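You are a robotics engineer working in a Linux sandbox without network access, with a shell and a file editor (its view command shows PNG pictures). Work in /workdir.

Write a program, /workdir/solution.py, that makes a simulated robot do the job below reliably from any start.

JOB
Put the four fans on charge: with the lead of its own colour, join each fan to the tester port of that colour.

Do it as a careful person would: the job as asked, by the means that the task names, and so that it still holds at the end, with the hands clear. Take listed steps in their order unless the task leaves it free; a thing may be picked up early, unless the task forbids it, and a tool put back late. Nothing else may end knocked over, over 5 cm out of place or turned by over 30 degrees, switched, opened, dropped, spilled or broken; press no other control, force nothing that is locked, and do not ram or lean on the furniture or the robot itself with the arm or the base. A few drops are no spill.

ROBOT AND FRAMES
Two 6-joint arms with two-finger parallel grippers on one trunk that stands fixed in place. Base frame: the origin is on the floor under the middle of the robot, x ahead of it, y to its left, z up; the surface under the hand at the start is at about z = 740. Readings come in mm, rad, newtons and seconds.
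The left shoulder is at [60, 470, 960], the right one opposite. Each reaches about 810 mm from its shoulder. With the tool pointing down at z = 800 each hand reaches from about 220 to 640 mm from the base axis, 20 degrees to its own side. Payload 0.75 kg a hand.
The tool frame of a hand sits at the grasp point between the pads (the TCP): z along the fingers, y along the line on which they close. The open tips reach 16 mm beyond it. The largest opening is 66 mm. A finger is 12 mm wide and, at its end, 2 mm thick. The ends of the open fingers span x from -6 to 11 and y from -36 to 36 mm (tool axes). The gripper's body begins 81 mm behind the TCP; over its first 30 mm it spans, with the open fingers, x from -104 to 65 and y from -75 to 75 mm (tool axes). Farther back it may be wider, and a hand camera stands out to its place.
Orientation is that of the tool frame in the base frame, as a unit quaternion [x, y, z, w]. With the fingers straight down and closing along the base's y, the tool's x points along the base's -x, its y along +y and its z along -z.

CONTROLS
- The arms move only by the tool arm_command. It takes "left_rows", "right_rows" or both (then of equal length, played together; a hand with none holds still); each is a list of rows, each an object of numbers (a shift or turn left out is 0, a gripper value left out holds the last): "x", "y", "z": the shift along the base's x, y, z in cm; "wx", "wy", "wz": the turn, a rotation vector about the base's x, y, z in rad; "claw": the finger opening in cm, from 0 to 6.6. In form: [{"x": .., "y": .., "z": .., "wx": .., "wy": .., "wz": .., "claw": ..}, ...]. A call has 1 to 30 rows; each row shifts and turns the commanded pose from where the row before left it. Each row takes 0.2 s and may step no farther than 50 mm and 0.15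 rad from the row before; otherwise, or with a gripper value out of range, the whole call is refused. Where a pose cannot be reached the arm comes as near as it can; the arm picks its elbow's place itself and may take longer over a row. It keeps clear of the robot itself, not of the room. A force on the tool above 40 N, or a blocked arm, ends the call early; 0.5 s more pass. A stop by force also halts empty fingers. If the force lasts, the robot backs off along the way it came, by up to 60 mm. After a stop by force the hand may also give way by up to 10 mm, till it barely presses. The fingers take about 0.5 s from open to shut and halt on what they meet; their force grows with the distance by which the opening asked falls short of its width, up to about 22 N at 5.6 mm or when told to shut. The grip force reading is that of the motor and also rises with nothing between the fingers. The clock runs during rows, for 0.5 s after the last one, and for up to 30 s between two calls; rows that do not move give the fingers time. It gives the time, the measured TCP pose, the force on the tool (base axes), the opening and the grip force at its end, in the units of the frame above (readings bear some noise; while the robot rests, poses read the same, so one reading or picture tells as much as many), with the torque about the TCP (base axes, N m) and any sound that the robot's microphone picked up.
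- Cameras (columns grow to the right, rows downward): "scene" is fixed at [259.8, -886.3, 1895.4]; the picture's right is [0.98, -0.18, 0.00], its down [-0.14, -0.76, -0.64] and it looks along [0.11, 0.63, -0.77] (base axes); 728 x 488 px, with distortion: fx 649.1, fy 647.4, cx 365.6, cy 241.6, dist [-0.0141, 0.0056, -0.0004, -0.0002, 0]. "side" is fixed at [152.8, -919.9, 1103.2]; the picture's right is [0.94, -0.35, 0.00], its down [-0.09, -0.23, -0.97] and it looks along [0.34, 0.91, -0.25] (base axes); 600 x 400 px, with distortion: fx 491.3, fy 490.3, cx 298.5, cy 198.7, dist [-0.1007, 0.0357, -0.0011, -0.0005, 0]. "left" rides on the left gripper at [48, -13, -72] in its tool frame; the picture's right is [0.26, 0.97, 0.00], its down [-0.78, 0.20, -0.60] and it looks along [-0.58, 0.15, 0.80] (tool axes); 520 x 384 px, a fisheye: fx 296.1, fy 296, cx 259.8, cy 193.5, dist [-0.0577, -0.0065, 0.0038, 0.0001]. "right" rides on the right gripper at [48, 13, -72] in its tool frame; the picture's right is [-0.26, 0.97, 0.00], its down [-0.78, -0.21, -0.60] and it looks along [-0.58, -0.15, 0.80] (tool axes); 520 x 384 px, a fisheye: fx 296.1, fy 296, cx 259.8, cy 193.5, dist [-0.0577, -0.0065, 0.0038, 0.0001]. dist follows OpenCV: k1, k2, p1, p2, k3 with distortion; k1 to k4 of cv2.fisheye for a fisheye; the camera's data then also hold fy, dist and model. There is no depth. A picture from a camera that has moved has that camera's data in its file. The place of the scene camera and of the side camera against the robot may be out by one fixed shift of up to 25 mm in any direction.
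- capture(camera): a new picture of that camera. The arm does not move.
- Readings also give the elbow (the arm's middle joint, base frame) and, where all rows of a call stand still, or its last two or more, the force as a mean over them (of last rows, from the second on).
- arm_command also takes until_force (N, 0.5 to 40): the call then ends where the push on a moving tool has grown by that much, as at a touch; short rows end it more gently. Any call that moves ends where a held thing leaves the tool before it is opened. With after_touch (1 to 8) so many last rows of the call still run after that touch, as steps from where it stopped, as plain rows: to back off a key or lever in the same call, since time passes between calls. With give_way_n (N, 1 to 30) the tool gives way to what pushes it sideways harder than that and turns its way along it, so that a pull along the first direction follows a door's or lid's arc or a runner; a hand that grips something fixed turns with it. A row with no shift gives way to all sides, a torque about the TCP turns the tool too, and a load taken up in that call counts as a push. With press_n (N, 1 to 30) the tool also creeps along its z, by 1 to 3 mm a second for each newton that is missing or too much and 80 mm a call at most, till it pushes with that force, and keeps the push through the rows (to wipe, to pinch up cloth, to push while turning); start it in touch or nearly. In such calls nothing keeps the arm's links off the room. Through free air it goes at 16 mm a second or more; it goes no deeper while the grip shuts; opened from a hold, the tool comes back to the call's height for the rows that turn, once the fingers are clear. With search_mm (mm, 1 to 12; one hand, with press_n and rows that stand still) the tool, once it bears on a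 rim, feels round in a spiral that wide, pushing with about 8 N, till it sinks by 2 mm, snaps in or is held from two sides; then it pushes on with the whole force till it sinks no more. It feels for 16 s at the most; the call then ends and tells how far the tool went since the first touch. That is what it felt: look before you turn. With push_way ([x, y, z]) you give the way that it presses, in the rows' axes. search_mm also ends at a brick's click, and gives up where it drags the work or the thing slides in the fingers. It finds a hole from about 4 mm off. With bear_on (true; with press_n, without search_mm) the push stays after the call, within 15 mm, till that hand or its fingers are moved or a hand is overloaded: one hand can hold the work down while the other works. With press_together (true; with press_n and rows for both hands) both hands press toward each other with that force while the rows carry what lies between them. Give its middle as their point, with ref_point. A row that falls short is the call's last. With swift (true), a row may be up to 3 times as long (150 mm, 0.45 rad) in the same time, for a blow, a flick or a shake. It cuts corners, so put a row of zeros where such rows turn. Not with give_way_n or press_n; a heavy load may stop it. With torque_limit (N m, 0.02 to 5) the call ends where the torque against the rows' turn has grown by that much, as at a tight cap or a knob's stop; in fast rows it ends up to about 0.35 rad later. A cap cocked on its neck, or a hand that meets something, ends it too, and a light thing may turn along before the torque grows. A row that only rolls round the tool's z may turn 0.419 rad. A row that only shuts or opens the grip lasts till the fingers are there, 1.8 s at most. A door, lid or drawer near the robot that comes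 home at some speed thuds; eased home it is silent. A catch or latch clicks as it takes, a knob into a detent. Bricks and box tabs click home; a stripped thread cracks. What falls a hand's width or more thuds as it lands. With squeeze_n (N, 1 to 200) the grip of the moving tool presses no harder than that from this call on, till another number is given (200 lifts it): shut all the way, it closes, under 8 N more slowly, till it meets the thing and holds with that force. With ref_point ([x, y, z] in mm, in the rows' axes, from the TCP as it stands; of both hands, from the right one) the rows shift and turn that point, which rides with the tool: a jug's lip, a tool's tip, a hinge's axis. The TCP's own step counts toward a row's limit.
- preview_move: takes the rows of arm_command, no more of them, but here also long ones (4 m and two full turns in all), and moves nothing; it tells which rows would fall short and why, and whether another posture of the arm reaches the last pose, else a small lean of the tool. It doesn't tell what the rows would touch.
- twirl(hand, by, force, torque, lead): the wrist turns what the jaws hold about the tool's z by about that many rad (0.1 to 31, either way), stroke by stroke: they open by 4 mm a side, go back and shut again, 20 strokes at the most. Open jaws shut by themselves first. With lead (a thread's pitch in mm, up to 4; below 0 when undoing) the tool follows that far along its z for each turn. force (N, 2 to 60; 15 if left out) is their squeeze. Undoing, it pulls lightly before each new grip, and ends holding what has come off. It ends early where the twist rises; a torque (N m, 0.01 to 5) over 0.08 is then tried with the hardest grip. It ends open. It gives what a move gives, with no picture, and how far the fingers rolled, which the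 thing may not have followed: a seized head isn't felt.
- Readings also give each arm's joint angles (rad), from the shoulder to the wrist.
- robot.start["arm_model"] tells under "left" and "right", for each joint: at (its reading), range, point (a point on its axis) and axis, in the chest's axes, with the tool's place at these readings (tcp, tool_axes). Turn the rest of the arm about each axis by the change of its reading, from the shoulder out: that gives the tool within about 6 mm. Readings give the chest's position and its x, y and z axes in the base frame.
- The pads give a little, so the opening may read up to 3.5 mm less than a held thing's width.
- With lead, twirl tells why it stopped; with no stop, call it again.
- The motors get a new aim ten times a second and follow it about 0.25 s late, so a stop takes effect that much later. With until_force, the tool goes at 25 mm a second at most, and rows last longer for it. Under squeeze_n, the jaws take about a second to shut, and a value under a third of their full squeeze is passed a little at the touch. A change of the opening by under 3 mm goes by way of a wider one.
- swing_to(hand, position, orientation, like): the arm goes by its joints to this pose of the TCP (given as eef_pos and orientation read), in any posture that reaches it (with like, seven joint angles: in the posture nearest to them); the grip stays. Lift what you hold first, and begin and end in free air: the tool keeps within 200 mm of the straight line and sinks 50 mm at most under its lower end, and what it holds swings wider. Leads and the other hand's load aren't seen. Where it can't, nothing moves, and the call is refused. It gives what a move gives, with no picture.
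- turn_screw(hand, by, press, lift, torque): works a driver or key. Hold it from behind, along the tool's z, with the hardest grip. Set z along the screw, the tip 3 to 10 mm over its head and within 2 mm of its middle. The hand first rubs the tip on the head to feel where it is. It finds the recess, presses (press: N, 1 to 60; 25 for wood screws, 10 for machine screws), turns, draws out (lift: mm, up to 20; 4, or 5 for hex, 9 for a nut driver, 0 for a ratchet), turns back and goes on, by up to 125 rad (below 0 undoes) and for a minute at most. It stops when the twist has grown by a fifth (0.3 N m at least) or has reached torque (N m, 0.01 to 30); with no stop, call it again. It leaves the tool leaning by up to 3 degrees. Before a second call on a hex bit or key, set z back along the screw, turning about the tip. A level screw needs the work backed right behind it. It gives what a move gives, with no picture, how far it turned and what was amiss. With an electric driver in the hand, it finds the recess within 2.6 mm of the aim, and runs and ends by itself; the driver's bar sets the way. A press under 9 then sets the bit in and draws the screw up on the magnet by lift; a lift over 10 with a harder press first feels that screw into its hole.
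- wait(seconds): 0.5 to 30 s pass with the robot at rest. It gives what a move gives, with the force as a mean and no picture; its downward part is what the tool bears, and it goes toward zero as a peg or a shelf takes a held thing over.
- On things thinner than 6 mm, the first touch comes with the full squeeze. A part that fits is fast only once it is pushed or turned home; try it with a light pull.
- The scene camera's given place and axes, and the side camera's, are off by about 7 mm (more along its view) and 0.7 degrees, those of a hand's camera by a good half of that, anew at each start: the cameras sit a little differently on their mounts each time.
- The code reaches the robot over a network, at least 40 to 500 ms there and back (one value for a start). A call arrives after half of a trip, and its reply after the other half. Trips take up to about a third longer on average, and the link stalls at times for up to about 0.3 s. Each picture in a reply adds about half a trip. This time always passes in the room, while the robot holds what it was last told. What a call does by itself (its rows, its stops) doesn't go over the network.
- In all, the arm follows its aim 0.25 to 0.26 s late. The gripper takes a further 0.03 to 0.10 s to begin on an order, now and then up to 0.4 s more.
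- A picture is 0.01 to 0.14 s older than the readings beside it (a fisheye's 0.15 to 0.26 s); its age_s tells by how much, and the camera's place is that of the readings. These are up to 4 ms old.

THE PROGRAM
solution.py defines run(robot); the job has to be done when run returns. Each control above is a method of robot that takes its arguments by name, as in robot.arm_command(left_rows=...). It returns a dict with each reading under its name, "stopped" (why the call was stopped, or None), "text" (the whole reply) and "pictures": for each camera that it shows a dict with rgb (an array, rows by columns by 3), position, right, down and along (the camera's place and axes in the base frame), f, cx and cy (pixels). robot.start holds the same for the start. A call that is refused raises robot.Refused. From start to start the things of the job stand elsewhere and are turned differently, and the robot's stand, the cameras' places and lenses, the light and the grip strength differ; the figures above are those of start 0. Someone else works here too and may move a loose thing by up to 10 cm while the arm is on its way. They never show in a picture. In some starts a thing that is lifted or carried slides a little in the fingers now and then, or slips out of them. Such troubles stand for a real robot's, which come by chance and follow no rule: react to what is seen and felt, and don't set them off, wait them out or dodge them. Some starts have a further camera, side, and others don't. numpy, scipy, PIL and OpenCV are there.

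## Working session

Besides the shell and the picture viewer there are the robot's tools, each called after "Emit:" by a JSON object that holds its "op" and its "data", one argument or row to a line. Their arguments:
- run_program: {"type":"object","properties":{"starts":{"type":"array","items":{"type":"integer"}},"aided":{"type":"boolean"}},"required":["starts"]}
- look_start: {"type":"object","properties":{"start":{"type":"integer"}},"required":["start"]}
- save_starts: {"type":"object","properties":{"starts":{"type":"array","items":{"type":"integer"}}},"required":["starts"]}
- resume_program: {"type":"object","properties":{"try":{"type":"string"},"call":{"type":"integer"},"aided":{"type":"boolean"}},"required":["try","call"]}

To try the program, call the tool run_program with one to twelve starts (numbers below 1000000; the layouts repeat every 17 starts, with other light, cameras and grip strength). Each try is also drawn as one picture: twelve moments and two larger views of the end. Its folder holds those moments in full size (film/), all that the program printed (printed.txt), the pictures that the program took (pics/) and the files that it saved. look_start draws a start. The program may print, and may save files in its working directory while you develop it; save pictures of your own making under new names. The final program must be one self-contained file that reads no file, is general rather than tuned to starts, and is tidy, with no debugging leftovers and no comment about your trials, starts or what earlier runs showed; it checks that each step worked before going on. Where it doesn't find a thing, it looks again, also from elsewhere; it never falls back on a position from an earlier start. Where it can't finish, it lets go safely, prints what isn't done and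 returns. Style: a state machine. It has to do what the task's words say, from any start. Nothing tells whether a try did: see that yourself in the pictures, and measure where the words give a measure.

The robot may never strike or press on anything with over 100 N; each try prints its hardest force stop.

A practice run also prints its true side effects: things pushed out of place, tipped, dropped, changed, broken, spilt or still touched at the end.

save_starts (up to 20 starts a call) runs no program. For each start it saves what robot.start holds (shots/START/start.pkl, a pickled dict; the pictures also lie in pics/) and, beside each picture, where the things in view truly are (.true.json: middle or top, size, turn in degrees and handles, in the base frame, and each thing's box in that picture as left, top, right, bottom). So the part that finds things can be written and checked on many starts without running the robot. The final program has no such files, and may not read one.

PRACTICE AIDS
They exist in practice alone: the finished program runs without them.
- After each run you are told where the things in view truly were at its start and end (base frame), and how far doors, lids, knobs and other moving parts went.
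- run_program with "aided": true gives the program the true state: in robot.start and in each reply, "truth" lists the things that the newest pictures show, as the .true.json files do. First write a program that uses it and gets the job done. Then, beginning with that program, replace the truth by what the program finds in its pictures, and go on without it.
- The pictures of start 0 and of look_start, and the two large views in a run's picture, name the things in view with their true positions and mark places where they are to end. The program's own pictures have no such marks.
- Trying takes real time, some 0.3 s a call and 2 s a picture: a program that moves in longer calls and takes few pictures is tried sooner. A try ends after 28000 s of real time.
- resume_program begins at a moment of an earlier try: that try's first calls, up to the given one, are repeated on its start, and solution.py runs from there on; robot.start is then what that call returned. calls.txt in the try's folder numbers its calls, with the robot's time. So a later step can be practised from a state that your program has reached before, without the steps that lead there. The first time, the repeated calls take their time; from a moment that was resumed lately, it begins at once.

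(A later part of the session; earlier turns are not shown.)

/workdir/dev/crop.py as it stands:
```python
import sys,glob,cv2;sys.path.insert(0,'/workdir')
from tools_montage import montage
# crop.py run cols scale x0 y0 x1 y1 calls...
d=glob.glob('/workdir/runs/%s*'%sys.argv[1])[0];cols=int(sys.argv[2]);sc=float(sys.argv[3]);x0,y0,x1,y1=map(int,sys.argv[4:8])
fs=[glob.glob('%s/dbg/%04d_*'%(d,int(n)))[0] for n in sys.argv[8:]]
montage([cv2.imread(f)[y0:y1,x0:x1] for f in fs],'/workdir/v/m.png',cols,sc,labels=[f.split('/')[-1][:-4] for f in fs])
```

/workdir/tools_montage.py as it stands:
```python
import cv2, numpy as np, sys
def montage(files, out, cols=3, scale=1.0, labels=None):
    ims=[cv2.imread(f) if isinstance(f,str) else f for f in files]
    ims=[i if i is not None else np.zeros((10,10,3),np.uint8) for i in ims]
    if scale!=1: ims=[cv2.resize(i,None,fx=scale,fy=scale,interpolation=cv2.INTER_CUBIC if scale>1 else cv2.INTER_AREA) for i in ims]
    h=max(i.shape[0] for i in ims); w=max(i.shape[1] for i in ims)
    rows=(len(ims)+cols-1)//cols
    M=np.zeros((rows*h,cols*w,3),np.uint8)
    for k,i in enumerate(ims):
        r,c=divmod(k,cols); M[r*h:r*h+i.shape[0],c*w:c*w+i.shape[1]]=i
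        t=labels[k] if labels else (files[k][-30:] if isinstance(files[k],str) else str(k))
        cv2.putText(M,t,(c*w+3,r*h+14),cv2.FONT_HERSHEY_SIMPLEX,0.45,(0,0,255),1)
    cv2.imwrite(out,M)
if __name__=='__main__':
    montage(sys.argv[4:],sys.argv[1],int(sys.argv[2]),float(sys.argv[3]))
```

```bash
cd /workdir && python3 dev/crop.py 053_start142 4 0.42 0 0 1040 768 $(ls runs/053_start142/dbg | awk -F_ '($1>=338 && $1<=372)||($1>=455&&$1<=472)||($1>=612&&$1<=632){print $1+0}' | head -12); ls runs/053_start142/dbg | awk -F_ '($1>=338 && $1<=372)||($1>=455&&$1<=472)||($1>=612&&$1<=632)' | tr '\n' ' '
```

```text
0340_approach.jpg 0345_pick.jpg 0358_approach.jpg 0369_pick.jpg 0464_approach.jpg 0466_approach.jpg 0614_choose.jpg 0617_approach.jpg 0629_choose.jpg 0632_approach.jpg 
```

View /workdir/v/m.png

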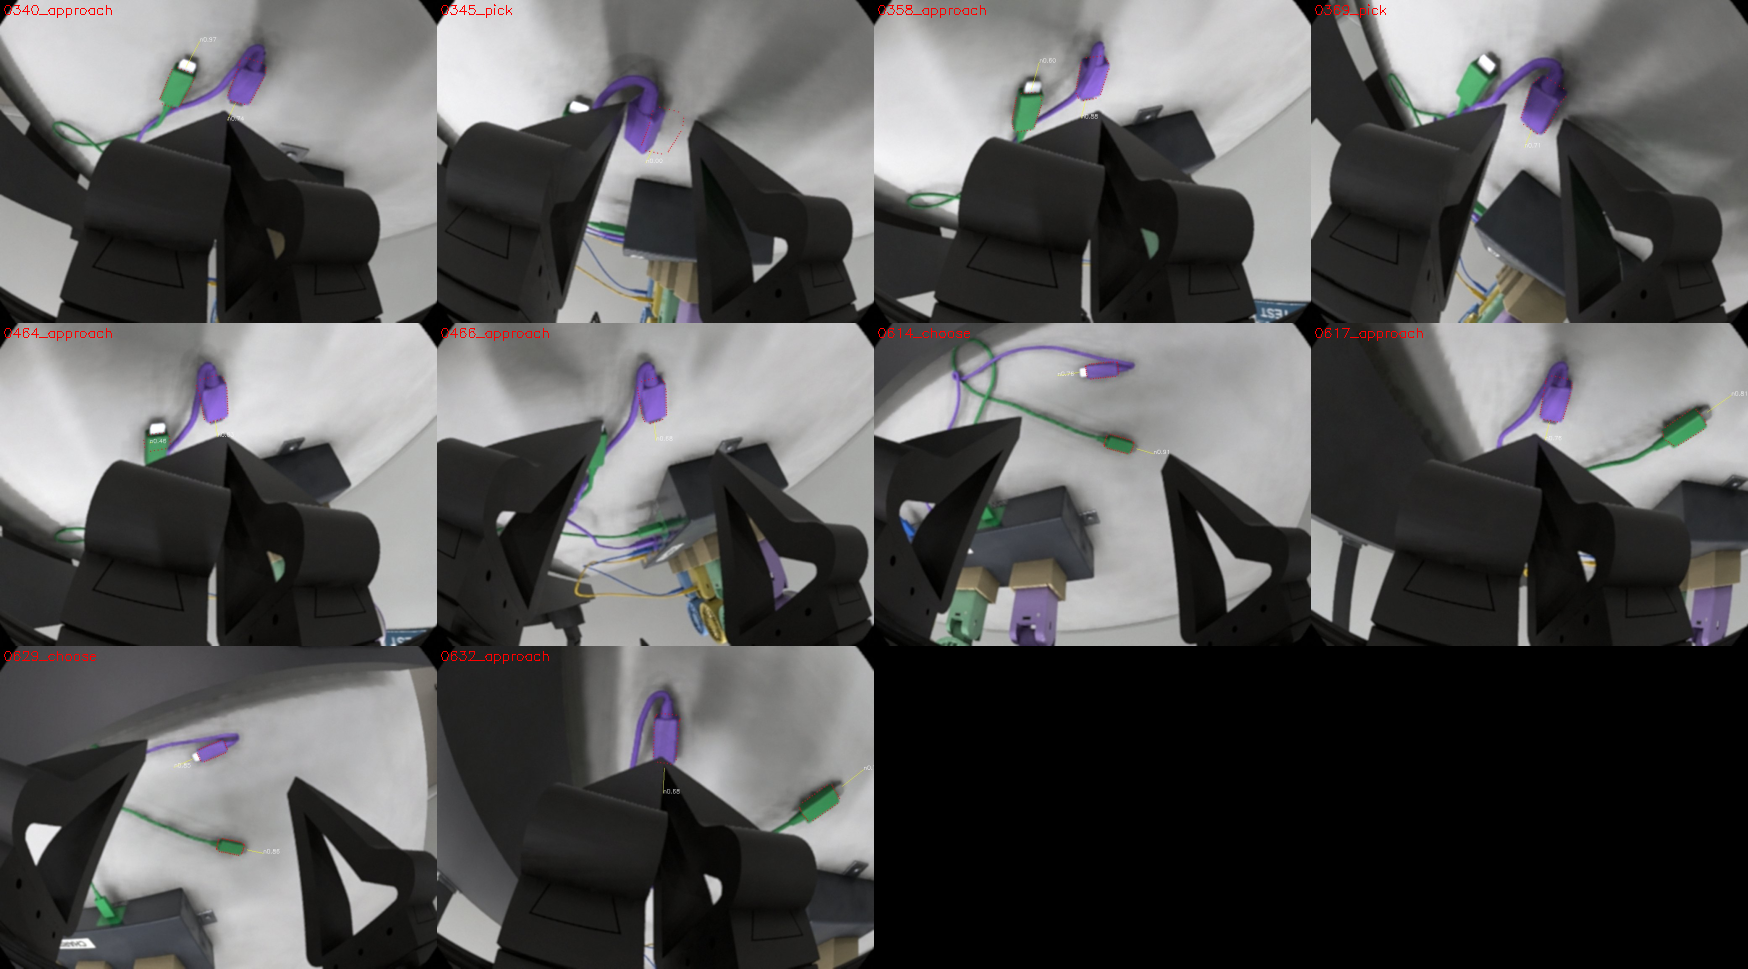

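```bash
cd /workdir; ls; ls runs | tail -15; wc -l src/*.py; cmp solution.py old/final_v1.py && echo same
```

```text
__pycache__
dev
final.py
old
pics
runs
shots
solution.py
src
start0
tools_montage.py
v
048_start119
049_start88
050_start79
051_start79
052_start79
053_start136
053_start137
053_start138
053_start139
053_start140
053_start141
053_start142
053_start143
053_start144
053_start147
   128 src/a_base.py
   182 src/b_view.py
   202 src/c_models.py
   326 src/d_arm.py
   195 src/e_plan.py
   286 src/f_find.py
   135 src/g_skills.py
   412 src/h_hands.py
   268 src/i_job.py
  2134 total
same
```

```bash
cd /workdir; cat src/i_job.py
```

```text
# ---------------------------------------------------------------- the state machine

MOST_SETBACKS = 16
SETBACKS_TO_RESTART, MOST_RESTARTS = 8, 3
NOSE_OFFSETS = [(0, 0, 0), (0, 0, 0), (0, 0, 1.3), (0, 0, -1.3)]
HAND_ROLLS = (0.0, 0.3, -0.3, 0.5, -0.5, 0.7, -0.7)


def likeliest_roll(plug, feels):
    """The roll of the hand that is likeliest to take a plug by its sides, given what earlier rolls felt; or None."""
    rolls = np.radians(np.arange(-88, 90, 4))

    def apart(roll):
        return np.abs(wrap(2 * (rolls - roll))) / 2

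    belief = 0.03 + np.exp(-0.5 * (apart(tilt_of(plug)[1]) / 0.15) ** 2) + 0.5 * np.exp(-0.5 * (rolls / 0.1) ** 2)
    for roll, (least, most) in feels:
        belief *= (least <= apart(roll)) & (apart(roll) <= most)
    chances = {roll: belief @ (apart(roll) < BY_ITS_SIDES[1]) for roll in HAND_ROLLS}
    best = max(chances, key=chances.get)
    return best if chances[best] > 0.1 * belief.sum() and len(feels) < 3 else None


class Job(Worker):
    """Each state is a method that does one step, checks it and gives the next state."""

    def __init__(self, robot):
        super().__init__(robot)
        self.order = [(colour, kind) for kind in PLUGS for colour in HUES]
        self.setbacks, self.misses, self.restarts = Counter(), Counter(), Counter()
        self.feels = defaultdict(list)
        self.key = self.plug = self.grip = self.purpose = self.roll = None
        self.inspected, self.askew = False, []

    def setback(self, weight, state=None):
        """Count a setback against the plug in hand, and go on with a state or choose afresh."""
        self.setbacks[self.key] += weight
        return state or self.choose

    def start_afresh(self, key):
        """A plug has been moved, so the grips that failed on it may be tried again."""
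        self.misses[key], self.feels[key] = 0, []
        for arm in self.arms.values():
            arm.dead_ends.clear()

    def prepare(self):
        for arm in self.arms.values():
            self.clear_start(arm)
        for arm in self.arms.values():
            if not any(self.calibrate(arm) for _ in range(2)):
                print("The %s hand's camera did not find the tester." % arm.side)
                return self.finish
            self.park(arm)
        if set(self.fan_colours) != set(HUES):
            print("The colours of the fans did not show.")
            return self.finish
        return self.survey

    def survey(self):
        """Find the leads. The wide plugs go first, inner leads before outer; then the narrow ones, topmost first."""
        self.map = TableMap(self.room)
        self.search(self.order, 12)
        ys = {plug.colour: plug.pose[1, 3] for plug in self.map.plugs}
        colours = sorted(HUES, key=lambda colour: (ys.get(colour, 0) < 0, abs(ys.get(colour, np.inf))))
        self.order = [(colour, "wide") for colour in colours] + [(colour, "narrow") for colour in colours[::-1]]
        return self.choose

    def plugs_left(self):
        return [key for key in self.order if key not in self.room.seated and self.setbacks[key] < MOST_SETBACKS]

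    def lying_in_front(self):
        """The narrow plugs that lie where leads will arch over them."""
        plugs = filter(None, (self.sighting(*key) for key in self.plugs_left() if key[1] == "narrow"))
        return [plug[:2] for plug in plugs if under_arches(plug.pose[:3, 3])]

    def choose(self):
        left = self.plugs_left()
        if any("pop" in arm.heard for arm in self.arms.values()) or not (left or self.inspected):
            return self.inspect
        if not left:
            return self.finish
        self.inspected = False
        stuck = [key for key in left if self.setbacks[key] >= SETBACKS_TO_RESTART]
        if (self.key in stuck and self.restarts[self.key] < MOST_RESTARTS
                and (self.key[0], OTHER_END[self.key[1]]) in self.room.seated):
            return self.restart
        if all(kind == "narrow" for _, kind in left):
            self.search(left, 5)
        in_front = self.lying_in_front()
        self.key = min(left, key=lambda key: (key[1] == "narrow", key in stuck, key not in in_front))
        return self.find

    def find(self):
        """Look for the plug, and for the other end of its lead, by which it can be drawn out if it is hidden."""
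        colour, kind = self.key
        ends = [(colour, end) for end in (kind, OTHER_END[kind]) if (colour, end) not in self.room.seated]
        self.search(ends[:1], 14)
        self.search(ends[1:], 3)
        self.plug = next(filter(None, (self.sighting(*end) for end in ends)), None)
        return self.approach if self.plug else self.setback(3)

    def plan(self):
        """Choose a purpose and a grip: plug it in, else lay it elsewhere, else drag it into the open."""
        plug, key = self.plug, self.plug[:2]
        opening = PLUGS[plug.kind].width + 12 + 6 * abs(tilt_of(plug)[1])
        if self.misses[key] < 2 and not self.map.hems_in(plug, opening):
            in_front = self.lying_in_front()
            must_wait = key != self.key or key in in_front and len(in_front) > 1 and self.setbacks[key] < 2
            self.roll = likeliest_roll(plug, self.feels[key])
            self.purpose, self.grip = self.deliver, None
            if not must_wait and self.roll is not None:
                self.grip = self.plugging_grip(plug, self.roll)
            if not self.grip or self.map.hems_in(plug, self.grip.opening):
                self.purpose, self.grip = self.relocate, self.any_grip(plug, opening)
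            if self.grip:
                return
        self.purpose, self.grip = self.free, self.pressing_grip(plug)

    def approach(self):
        """Hover over the plug, look at it closely and plan anew. Someone may have moved it meanwhile."""
        expected = self.plug
        if self.setbacks[self.key] >= MOST_SETBACKS:
            return self.choose
        self.plan()
        first = self.grip
        if first is None:
            self.misses[expected[:2]] = 0
            self.plug = self.sighting(expected.colour, OTHER_END[expected.kind])
            if self.plug and expected[:2] == self.key:
                return self.approach
            self.map.forget(lambda plug: plug.colour == expected.colour)
            return self.setback(4)
        if not self.hover(first, CRUISE_HEIGHT):
            return self.setback(1)
        self.plug = self.look_closely(first.arm, expected)
        if not self.plug:
            return self.setback(0.5)
        self.plan()
        if not (self.grip and self.grip.arm is first.arm and gap_between(self.grip.pose, first.pose) < 25):
            self.misses[expected[:2]] += 0.4
            return self.setback(0.5, self.approach)
        swing = np.linalg.norm(step_to(self.grip.pose, first.pose)[3:])
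        if swing > 0.3 and not self.hover(self.grip, 0):
            return self.setback(1)
        return self.free if self.purpose == self.free else self.pick

    def free(self):
        self.start_afresh(self.plug[:2])
        return self.setback(0.5 if self.drag(self.grip, self.plug) else 2)

    def pick(self):
        """Take the plug. To be plugged in, it has to be held by its sides; if it is not, another roll is tried."""
        arm, key = self.grip.arm, self.plug[:2]
        plug = self.straddle(self.grip, self.plug)
        feel = plug and self.pinch(arm, plug)
        if not feel:
            self.let_go(arm, self.grip.opening)
            self.map.forget(lambda other: other.colour == self.plug.colour)
            self.misses[key] += 1
            return self.setback(1)
        self.plug = plug
        if self.purpose == self.deliver and feel != BY_ITS_SIDES:
            self.let_go(arm, self.grip.opening)
            self.feels[key].append((self.roll, feel))
            return self.setback(0.2, self.approach)
        self.start_afresh(key)
        self.lift(arm, plug)
        if self.still_holds(arm) and self.other_end_is_shut_in(plug):
            self.draw_out(arm)
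        return self.purpose if self.still_holds(arm) else self.setback(0.5)

    def other_end_is_shut_in(self, plug):
        """Whether the loose other end of a plug's lead cannot be taken where it lies once the ports are filled."""
        if self.room.anchor_of(plug):
            return False
        end = self.sighting(plug.colour, OTHER_END[plug.kind])
        return not end or before_ports(end.pose[:3, 3]) or not (self.plugging_grip(end) or self.any_grip(end, 26))

    def relocate(self):
        """Lay the plug flat where it can be taken afresh, or else where it was."""
        arm = self.grip.arm
        if self.still_holds(arm) and not self.holds_by_sides(arm):
            self.wring(arm, self.plug)
        for pose in (self.handy_place(arm, self.plug), self.grip.pose, self.grip.pose) if self.still_holds(arm) else ():
            if pose is not None and self.still_holds(arm):
                self.lay_down(arm, pose)
        if self.still_holds(arm):
            self.let_go(arm, LAYING_OPENING)
        return self.setback(0.5)

    def deliver(self):
        arm = self.grip.arm
        arrived = self.bring_to_socket(arm)
        if not self.still_holds(arm):
            return self.setback(0.5)
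        return self.insert if arrived else self.setback(1, self.relocate)

    def insert(self):
        arm = self.grip.arm
        for offset in NOSE_OFFSETS:
            view = arm.look()
            self.track(arm, view)
            if not self.holds_well(arm, view):
                break
            mouth = self.line_up(arm, offset)
            if mouth is not None and self.push_home(arm, mouth):
                self.leave_in_socket(arm)
                return self.choose
            if self.still_holds(arm):
                self.back_off(arm)
            if not self.still_holds(arm):
                return self.setback(0.5)
        return self.setback(1, self.relocate)

    def unplug(self, key):
        """Take a plug out of its socket and make it the one in hand. Tells whether that worked."""
        plug = self.room.seated[key]
        arm = next(iter(self.arms_for(*key)), None)
        if not (arm and self.take_from_socket(arm, plug)):
            return False
        self.key = key
        self.plug = plug._replace(pose=shifted(footprint(plug.pose), (-80, arm.sign * 200, 0)))
        self.grip = Grip(arm, hand_at(shifted(self.plug.pose, 5 * Z), plug.kind), LAYING_OPENING, 0)
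        return True

    def restart(self):
        """A plug that cannot be had is drawn into the open by the other end of its lead, which then goes back in."""
        stuck = self.key
        self.restarts[stuck] += 1
        if not self.unplug((stuck[0], OTHER_END[stuck[1]])):
            return self.choose
        self.start_afresh(stuck)
        self.setbacks[stuck] = 0
        self.draw_out(self.grip.arm)
        return self.deliver if self.still_holds(self.grip.arm) else self.setback(0.5)

    def inspect(self):
        """See that each plug still sits in its socket. One that has come out or sits askew is done again."""
        for arm in self.arms.values():
            arm.heard.clear()
        gone, askew = self.faulty_sockets()
        for key in gone:
            self.map.hints[key] = self.room.seated.pop(key).pose[:3, 3] * (0, 1, 0) - 50 * X
            self.setbacks[key] += 1
        self.inspected = True
        self.askew = [key for key in askew if self.restarts[key] < MOST_RESTARTS]
        return self.straighten if self.askew else self.choose

    def straighten(self):
        key = self.askew[0]
        self.restarts[key] += 1
        self.inspected = False
        return self.deliver if self.unplug(key) else self.choose

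    def finish(self):
        for arm in self.arms.values():
            if self.room:
                self.park(arm, REST_ASIDE)
        for colour, kind in self.order:
            if not self.room or (colour, kind) not in self.room.seated:
                print("Not done: the %s plug of the %s lead is not in its socket." % (kind, colour))
        return None


def run(robot):
    state = Job(robot).prepare
    while state:
        state = state()
```

```bash
cd /workdir; cat src/h_hands.py
```

```text
# ---------------------------------------------------------------- handling the plugs

SQUEEZE = 0.9  # By so much the opening reads less than the width of a held plug.
LOW_HEIGHT = 70.0
SOCKET_OPENING, LAYING_OPENING = 28.0, 36.0
TOPPLING_ROLL = 0.7
FLEXES = 0.45 + np.linspace(1.3, 0, 14) * (-1) ** np.arange(14)  # Nose up, in line with the drooping cable.
WRIST_ROLL = np.eye(6)[5]
CARRIER = hand_pose((0, 0, 0), 0, LEAN)
BY_ITS_SIDES, ACROSS_CORNERS, EDGEWISE = (0.0, 0.3), (0.25, 0.9), (0.7, np.pi / 2)


def hand_at(seat, kind):
    """The hand's pose with a plug that has this pose."""
    return seat @ shifted(CARRIER, (-GRIP_BEHIND, 0, -PLUGS[kind].height / 2))


def feel_of(opening, kind):
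    """The least and the most by which a plug is rolled in fingers that stop at this opening; None if it is no plug."""
    shape, width = PLUGS[kind], opening + SQUEEZE
    if not shape.height - 2 < width < np.hypot(shape.width, shape.height) + 0.1:
        return None
    if abs(width - shape.width) < 1.2:
        return BY_ITS_SIDES
    return ACROSS_CORNERS if width > shape.width else EDGEWISE


class Worker(Surveyor):
    """The things that a hand can do with a plug. Each tells whether it worked."""

    map = None

    def look(self, arm):
        view = arm.look()
        self.map.note(self.past_plugs(arm, view))
        return view

    def arms_by_nearness(self, place):
        return sorted(self.arms.values(), key=lambda arm: np.linalg.norm(arm.shoulder - place))

    def look_at(self, spot):
        for arm in self.arms_by_nearness(spot):
            pose = self.room.viewpoint(arm, spot)
            if pose is not None and self.travel(arm, pose, opening=66):
                self.look(arm)
                return

    def search(self, wanted, looks):
        """Look at the likeliest places until these plugs have all shown."""
        self.map.unseen = self.map.open.copy()
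        spot = min((arm.tip for arm in self.arms.values()), key=lambda tip: tip[2])
        for _ in range(looks):
            spot = self.map.likeliest([key for key in wanted if not self.map.find(*key)], spot)
            if spot is None:
                break
            self.look_at(spot)

    def arms_for(self, colour, kind):
        """The arms that reach this plug's socket, the nearer one first."""
        pose = hand_at(self.seat_of(colour, kind), kind)
        ends = [shifted(pose, x * X) for x in (-75, 6)]
        return [arm for arm in self.arms_by_nearness(pose[:3, 3])
                if all(arm.posture_for(end) is not None for end in ends)]

    def plugging_grip(self, plug, roll=0.0):
        return cheapest(self.room.plugging_grip(arm, plug, roll) for arm in self.arms_for(*plug[:2]))

    def hover(self, grip, height):
        """Go to just above a grip with the fingers shut. If there is no way there, other grips are to be tried."""
        arm, pose = grip.arm, hover_over(grip.pose)
        arrived = self.travel(arm, pose, height, opening=0)
        if not arrived:
            arm.dead_ends.append(arm.angles_for(pose))
        return arrived

    def look_closely(self, arm, plug):
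        """Look at the plug under the shut fingers, and open them if they hide it. Gives it as it shows."""
        self.map.forget(lambda other: gap_between(other.pose, plug.pose) < 9)
        view = self.look(arm)
        seen = self.sighting(*plug[:2])
        clear = seen and seen.distance < CLOSE_UP and seen.score > 0.7
        if not clear and self.room.clearance(arm, arm.angles, 50) > 4 and arm.grip(50):
            view = self.look(arm)
            seen = max(filter(None, (self.sighting(*plug[:2]), seen)), key=lambda plug: plug.score, default=None)
            arm.grip(0)
        return seen or (plug if shows_plug(view, plug) else None)

    def sighting(self, colour, kind):
        plug = self.map.find(colour, kind)
        return plug and plug._replace(kind=kind)

    def arms_near(self, plug):
        return [arm for arm in self.arms.values() if np.linalg.norm(plug.pose[:3, 3] - arm.shoulder) < 800]

    def any_grip(self, plug, opening):
        return cheapest(self.room.any_grip(arm, plug, opening) for arm in self.arms_near(plug))

    def pressing_grip(self, plug):
        return cheapest(self.room.pressing_grip(arm, plug) for arm in self.arms_near(plug))

    def straddle(self, grip, plug):
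        """Bring the fingers down on both sides of a plug. Gives the plug as it then shows, or None.

        They come in a straight line, so that no joint has to reverse against its friction, and
        they open only just above the plug, so that no lead that arches over it gets between them.
        """
        arm, shape = grip.arm, PLUGS[plug.kind]
        upward = upward_of(grip.pose)
        rise = max(0, level_of(plug) - carry(grip.pose, finger_points(grip.opening))[:, 2].min() - 0.5) / upward[2]
        hold = inverse(footprint(plug.pose)) @ shifted(grip.pose, rise * upward)
        spare = (grip.opening - shape.width) / 2
        for _ in range(3):
            goal = footprint(plug.pose) @ hold
            above = shifted(goal, (2 * depth_of(shape, plug.pose[:3, :3]) + 6 - rise) * upward)
            if not (arm.move(shifted(above, 14 * upward), above, stride=12) and arm.grip(grip.opening)
                    and arm.settle(goal, 1.2)):
                return None
            view = arm.look().past_other_leads(plug.colour)
            seen = fit_plug(view, plug, spread(3, 3, 0.5, 0.03, 0.05, 0.1), (14, 8, 4), view.lead_mask(plug.colour))
            if seen.score < 0.4:
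                return plug
            plug = seen
            along, aside, up = carry(inverse(footprint(plug.pose)), arm.tip) - carry(hold, TIP)
            if -5 < along < 3.5 and abs(aside) < spare - 1.5 and up < 4.5:
                return plug
            arm.move(shifted(arm.pose, 25 * upward), touching=True)
        return None

    def pinch(self, arm, plug):
        """Shut the fingers on the plug between them; a rolled hand sinks as its lower finger leaves the table.

        Gives what the fingers feel.
        """
        loose = PLUGS[plug.kind].width + 3
        sink = (arm.opening - loose) / 2 * abs(arm.pose[2, 1])
        if sink > 1.2 and arm.grip(loose):
            arm.settle(shifted(arm.pose, -sink * upward_of(arm.pose)), 0.5)
        arm.relax()
        shut = any(arm.grip(0, rest=3) for _ in range(2))
        arm.relax()
        return feel_of(arm.opening, plug.kind) if shut else None

    def lift(self, arm, plug):
        """Take up the plug that the fingers have pinched. The jaws have centred it and turned it square to them."""
        shape = PLUGS[plug.kind]
        across = arm.pose[:3, 1] * np.sign(arm.pose[:3, 1] @ footprint(plug.pose)[:3, 1])
        ahead = turn(yaw_of(plug.pose) * Z) @ turn(max(0, tilt_of(plug)[0]) * Y) @ X
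        normal = unit(np.cross(ahead, across))
        place = plug.pose[:3, 3] - arm.tip
        place += (shape.height / 2 + 0.2 - place @ normal) * normal - (place @ across) * across
        pose = frame(np.array([np.cross(across, normal), across, normal]).T, arm.tip + place)
        arm.held = plug._replace(pose=inverse(arm.pose) @ pose)
        self.map.forget(lambda other: gap_between(other.pose, plug.pose) < 9)
        arm.move(hover_over(arm.pose), stride=15)

    def still_holds(self, arm):
        """Whether the fingers have anything between them. If not, the plug is to be sought below them."""
        if arm.held and arm.opening < 2:
            self.map.hints[arm.held[:2]] = arm.tip
            self.let_go(arm, 30)
        return arm.held is not None

    def let_go(self, arm, opening, way_off=hover_over):
        """Open the fingers and draw them off. The lead's other end may have been dragged along meanwhile."""
        if arm.held:
            colour, arm.held = arm.held.colour, None
            self.map.forget(lambda plug: plug.colour == colour)
        arm.relax()
        arm.grip(opening)
        arm.move(way_off(arm.pose), stride=15)

    def holds_by_sides(self, arm):
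        return feel_of(arm.opening, arm.held.kind) == BY_ITS_SIDES

    def holds_well(self, arm, view):
        """Whether this picture shows the plug sitting in the fingers so that it can be plugged in."""
        plug = fit_held_plug(view, arm.held, arm.mount)
        if plug.score > 0.45:
            arm.held = plug
        ahead, _, height, _, pitch, _ = step_to(CARRIER @ arm.held.pose, np.eye(4))
        return self.holds_by_sides(arm) and -4.3 < ahead < 11 and -1 < height < 11 and -0.22 < pitch < 0.33

    def plugging_pose(self, arm, place):
        """The tool pose with the held plug's nose at a place, and as straight as the room under the heads allows."""
        askew = step_to(CARRIER @ arm.held.pose, np.eye(4))[3:]
        rotation = turn(-np.clip(askew, (-0.04, -0.06, -0.05), (0.04, 0.2, 0.05))) @ CARRIER[:3, :3]
        return frame(rotation, place - rotation @ nose_of(arm.held))

    def mouth_of(self, plug):
        return carry(self.seat_of(*plug[:2]), PLUGS[plug.kind].length / 2 * X)

    def stand_off(self, plug):
        """How far before its socket a plug can wait: the hand's camera has to stay off the robot's stand."""
        return np.clip(self.mouth_of(plug)[0] - self.room.stand_edge - 168, 26, 62)

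    def waiting_pose(self, arm):
        return self.plugging_pose(arm, self.mouth_of(arm.held) - self.stand_off(arm.held) * X)

    def bring_to_socket(self, arm):
        """A wide plug goes low, so that the other end stays on the table, unless leads arch over the way."""
        arches = any(kind == "narrow" for _, kind in [arm.held[:2], *self.room.seated])
        return self.travel(arm, self.waiting_pose(arm), CRUISE_HEIGHT if arches else LOW_HEIGHT)

    def back_off(self, arm):
        arm.relax()
        arm.move(shifted(arm.pose, -20 * X), stride=5, touching=True)
        arm.move(self.waiting_pose(arm), stride=15, rest=1)

    def line_up(self, arm, offset):
        """Come up to the socket and measure where it is. Gives the place that the nose has to enter, or None."""
        mouth = self.mouth_of(arm.held) + offset
        far = min(52, self.stand_off(arm.held))
        near = min(22, far - 10)
        if not (arm.run_up(self.plugging_pose(arm, mouth - near * X), (near - far) * X)
                and arm.creep(nose_of(arm.held), mouth - max(10, near - 10) * X)):
            return None
        view = arm.look()
        if not (self.track(arm, view) and self.holds_well(arm, view)):
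            return None
        return mouth + self.fan_shift(arm, view, arm.held.colour) if arm.held.kind == "narrow" else mouth

    def push_home(self, arm, mouth):
        """Creep into the socket and push ever harder till the plug snaps in; give up where it bears on the rim."""
        nose, idle_force = nose_of(arm.held), arm.force[0]
        arm.heard.discard("snap")
        if not all(arm.creep(nose, mouth + depth * X) for depth in (-6, -1.5, 3)):
            return False
        for _ in range(10):
            entered = carry(arm.pose, nose)[0] - mouth[0] > 2.8
            too_hard = idle_force - arm.force[0] > (26 if entered else 12)
            if "snap" in arm.heard or too_hard or not arm.push(nose, X, 3 * X):
                break
        return "snap" in arm.heard

    def leave_in_socket(self, arm):
        plug = Plug(*arm.held[:2], self.seat_of(*arm.held[:2]))
        self.let_go(arm, SOCKET_OPENING, drawn_back)
        arm.move(shifted(arm.pose, (-30, 0, 25)))
        self.room.seated[plug[:2]] = plug

    def take_from_socket(self, arm, plug):
        """Pull a plug straight out of its socket."""
        pose = hand_at(plug.pose, plug.kind)
        if not (self.travel(arm, drawn_back(pose), opening=0) and arm.grip(SOCKET_OPENING)
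                and self.track(arm, arm.look())):
            return False
        if not (arm.run_up(pose, -20 * pose[:3, 2]) and self.pinch(arm, plug) == BY_ITS_SIDES):
            self.let_go(arm, SOCKET_OPENING, drawn_back)
            return False
        del self.room.seated[plug[:2]]
        arm.held = plug._replace(pose=inverse(pose) @ plug.pose)
        arm.move(shifted(arm.pose, -min(50, self.stand_off(plug) + 5) * X), stride=5, touching=True)
        arm.heard.clear()
        return self.still_holds(arm)

    def draw_out(self, arm):
        """Take the held plug far out to the side and then high up, which draws the other end into the open."""
        y = np.sign(arm.tip[1]) * 540
        for xs, z in (((110, 60), 70), ((40, -30), 430)):
            goals = [goal for place in ((x, y, z) for x in xs)
                     for goal in (shifted(arm.pose, place - arm.tip), hand_pose(place, 0, LEAN), hand_pose(place))]
            goal = next((goal for goal in goals if self.room.room_at(arm, goal, arm.opening) > 12), None)
            if goal is None or not self.travel(arm, goal, z):
                return False
        return True

    def laying_places(self, plug):
        """Places and their costs. Good ones are new, free, close by, within the cable's reach and not far back."""
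        cells = self.map.cells[::5, ::5].reshape(-1, 3) * (1, 1, 0)
        free = self.map.free_radius(plug)[::5, ::5].ravel()
        away = np.linalg.norm(cells - plug.pose[:3, 3], axis=1)
        costs = np.abs(away - 70) / 150 + np.maximum(0, 50 - free) / 12
        costs += np.maximum(0, 15 - self.room.slack(plug, cells)) + np.maximum(0, cells[:, 0] - 40) / 120
        if plug.kind == "narrow":
            costs += 3 * under_arches(cells * (1, 0.9, 1))
        good = (free > 20) & (away > 35) & (np.abs(cells[:, 1]) < 480) & (costs < 12)
        return cells[good], costs[good]

    def laying_choices(self, plug):
        """Level poses on the table for a plug, and their costs, the best first. It should head away from its cable."""
        source = carry(footprint((self.room.anchor_of(plug) or plug).pose), -130 * X)
        choices = []
        for (cell, cost), yaw in product(zip(*self.laying_places(plug)), np.arange(16) * np.pi / 8):
            away = np.arctan2(cell[1] - source[1], cell[0] - source[0])
            cost += 0.35 * abs(wrap(yaw - yaw_of(plug.pose))) + 0.7 * abs(wrap(yaw - away))
            choices.append((frame(turn(yaw * Z), cell), cost))
        return sorted(choices, key=lambda choice: choice[1])

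    def handy_place(self, arm, plug):
        """The hand's pose for laying the held plug where a good plugging grip can be had."""
        hand = shifted(inverse(arm.held.pose), PLUGS[plug.kind].height / 2 * Z)
        hand = shifted(hand, max(0, -carry(hand, finger_points(arm.opening))[:, 2].min()) * Z)
        inserters, opening = self.arms_for(*plug[:2]), PLUGS[plug.kind].width + 17
        pickups = [hand_pose(ahead * X, skew, LEAN) for ahead, skew in ((0, 0), (15, 0.3), (15, -0.3))]
        for place, _ in self.laying_choices(plug):
            handy = any(all(self.room.room_at(other, place @ pickup, opening) > 14 for pickup in pickups)
                        for other in inserters)
            pose = place @ hand
            if handy and self.room.check_grip(arm, pose, LAYING_OPENING, 0) and self.glide_to(arm, pose):
                return pose
        return None

    def free_part(self, arm, way):
        """The poses of a way up to the first that the arm has no room for or cannot go on to."""
        free, before = [], None
        for pose in way:
            angles = arm.posture_for(pose)
            if self.room.room_at(arm, pose, arm.opening) < 8 or free and np.abs(angles - before).max() > 0.7:
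                break
            free, before = free + [pose], angles
        return free

    def glide_to(self, arm, pose):
        """A way down that draws the held plug forward, so that its cable comes to lie flat; None if blocked."""
        back = 45 * Z - 70 * heading(yaw_of(pose @ arm.held.pose))
        way = [shifted(pose, share * back + 12 * Z) for share in (1, 0.5, 0)]
        return way if len(self.free_part(arm, way)) == len(way) else None

    def wringing_way(self, arm, plug):
        """Poses that roll the held plug from its edge toward its face, as far as can be, over a place to lay it."""
        feel, tilt = feel_of(arm.opening, plug.kind) or EDGEWISE, tilt_of(plug)[1]
        rolls = np.arange(TOPPLING_ROLL, feel[1], 0.2)
        signs = (-np.sign(tilt),) if BY_ITS_SIDES[1] < abs(tilt) < 1.1 else (1, -1)
        ways = [[frame(turn(sign * roll * X), (115 * roll - 55) * Z) @ inverse(arm.held.pose) for roll in rolls]
                for sign in signs]
        best, least = [], np.inf
        for (place, cost), way in product(self.laying_choices(plug)[:1200], ways):
            if cost >= least:
                break
            way = self.free_part(arm, [place @ pose for pose in way])
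            if way:
                cost += 2 * max(0, np.abs(arm.angles_for(way[0]) - arm.angles).max() - 1.5)
            while way and cost + 1.5 * (len(rolls) - len(way)) < least:
                if self.can_flex(arm, way[-1]):
                    best, least = way, cost + 1.5 * (len(rolls) - len(way))
                way = way[:-1]
        return best

    def flexing_postures(self, arm, pose):
        """Postures that swing the hand at a pose to and fro about its own axis, less and less."""
        angles = arm.angles_for(pose)
        nose_up = np.sign(np.cross(arm.chain.forward(angles)[2][5], (pose @ arm.held.pose)[:3, 0])[2])
        return angles + nose_up * FLEXES[:, None] * WRIST_ROLL

    def can_flex(self, arm, pose):
        swings = self.flexing_postures(arm, pose)
        return (all(map(arm.chain.allows, swings[4:6])) and not under_arches(pose[:3, 3] - 150 * pose[:3, 2])
                and all(self.room.clearance(arm, angles, arm.opening) > 8 for angles in np.linspace(*swings[:2], 7)))

    def wring(self, arm, plug):
        """Undo the twist that keeps a plug on edge, and let it go: a flexed cable keeps the roll it is held at."""
        way = self.wringing_way(arm, plug)
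        if not (way and self.travel(arm, way[0], LOW_HEIGHT) and arm.move(*way, stride=20)):
            return False
        swings = np.clip(self.flexing_postures(arm, way[-1]), *arm.chain.limits.T)
        if not (arm.follow(swings) and arm.move(*way[::-1], stride=20) and self.still_holds(arm)):
            return False
        arm.settle(way[0], 12)
        self.map.hints[plug[:2]] = arm.tip
        self.let_go(arm, LAYING_OPENING, drawn_back)
        return True

    def lay_down(self, arm, pose):
        way = self.glide_to(arm, pose) or [hover_over(pose), shifted(pose, 12 * Z)]
        if not (self.travel(arm, way[0], LOW_HEIGHT) and arm.move(*way[1:], stride=15) and self.still_holds(arm)):
            return False
        arm.settle(pose, -1)
        self.map.hints[arm.held[:2]] = arm.tip
        self.let_go(arm, LAYING_OPENING)
        return True

    def drag(self, grip, plug):
        """Press on a plug with shut fingers and slide it to where it has more room."""
        arm, place = grip.arm, plug.pose[:3, 3]
        others = [other.pose[:3, 3] for other in self.map.neighbours(plug)]

        def worth(shift):
            way = place + np.linspace(0.3, 1, 4)[:, None] * shift
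            room = min(self.room.room_at(arm, shifted(grip.pose, share * shift), 0) for share in (0.35, 0.7, 1))
            if room < 4 or self.room.distance(way + 3 * Z).min() < 6 or self.room.slack(plug, way[-1]) < -30:
                return -np.inf
            apart = np.min([np.full(4, 45.0)] + [np.linalg.norm(way - other, axis=1) for other in others], 0)
            return min(room, 50) + min(self.room.distance(way[-1:])[0], 70) + apart.mean() + apart.min()

        shift = max((length * heading(yaw) for length in (90, 50) for yaw in np.arange(12) * np.pi / 6), key=worth)
        if np.isinf(worth(shift)):
            return False
        pressed = shifted(grip.pose, -np.clip(2 + 6 * arm.give(), 4, 9) * Z)
        done = (arm.move(shifted(grip.pose, 8 * Z), stride=14) and arm.move(pressed, stride=6, touching=True)
                and arm.move(shifted(pressed, shift), stride=12, touching=True))
        self.map.forget(lambda other: other.colour == plug.colour)
        self.map.hints[plug[:2]] = arm.tip
        arm.move(hover_over(arm.pose), stride=15, touching=True)
        return done

    def faulty_sockets(self):
        """The plugs that the pictures show to be gone from their sockets, and those that they show askew."""
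        seated = self.room.seated
        verdicts, askew = {key: [] for key in seated}, []
        for side, aside in product((1, -1), (110, 55, 170)):
            keys = [key for key in seated if side * seated[key].pose[1, 3] > 0 and not any(verdicts[key])]
            pose = hand_pose((-70, side * aside, 200), 0, 0.1)
            for arm in self.arms_by_nearness(pose[:3, 3]):
                if keys and self.travel(arm, pose, 200, opening=66):
                    view = arm.look()
                    tracked = self.track(arm, view)
                    for key in keys:
                        verdicts[key].append(shows_plug(view, seated[key]))
                        if tracked and verdicts[key][-1] and key[1] == "wide" and sits_askew(view, seated[key]):
                            askew.append(key)
                    break
        return [key for key, shown in verdicts.items() if False in shown and True not in shown], askew
```

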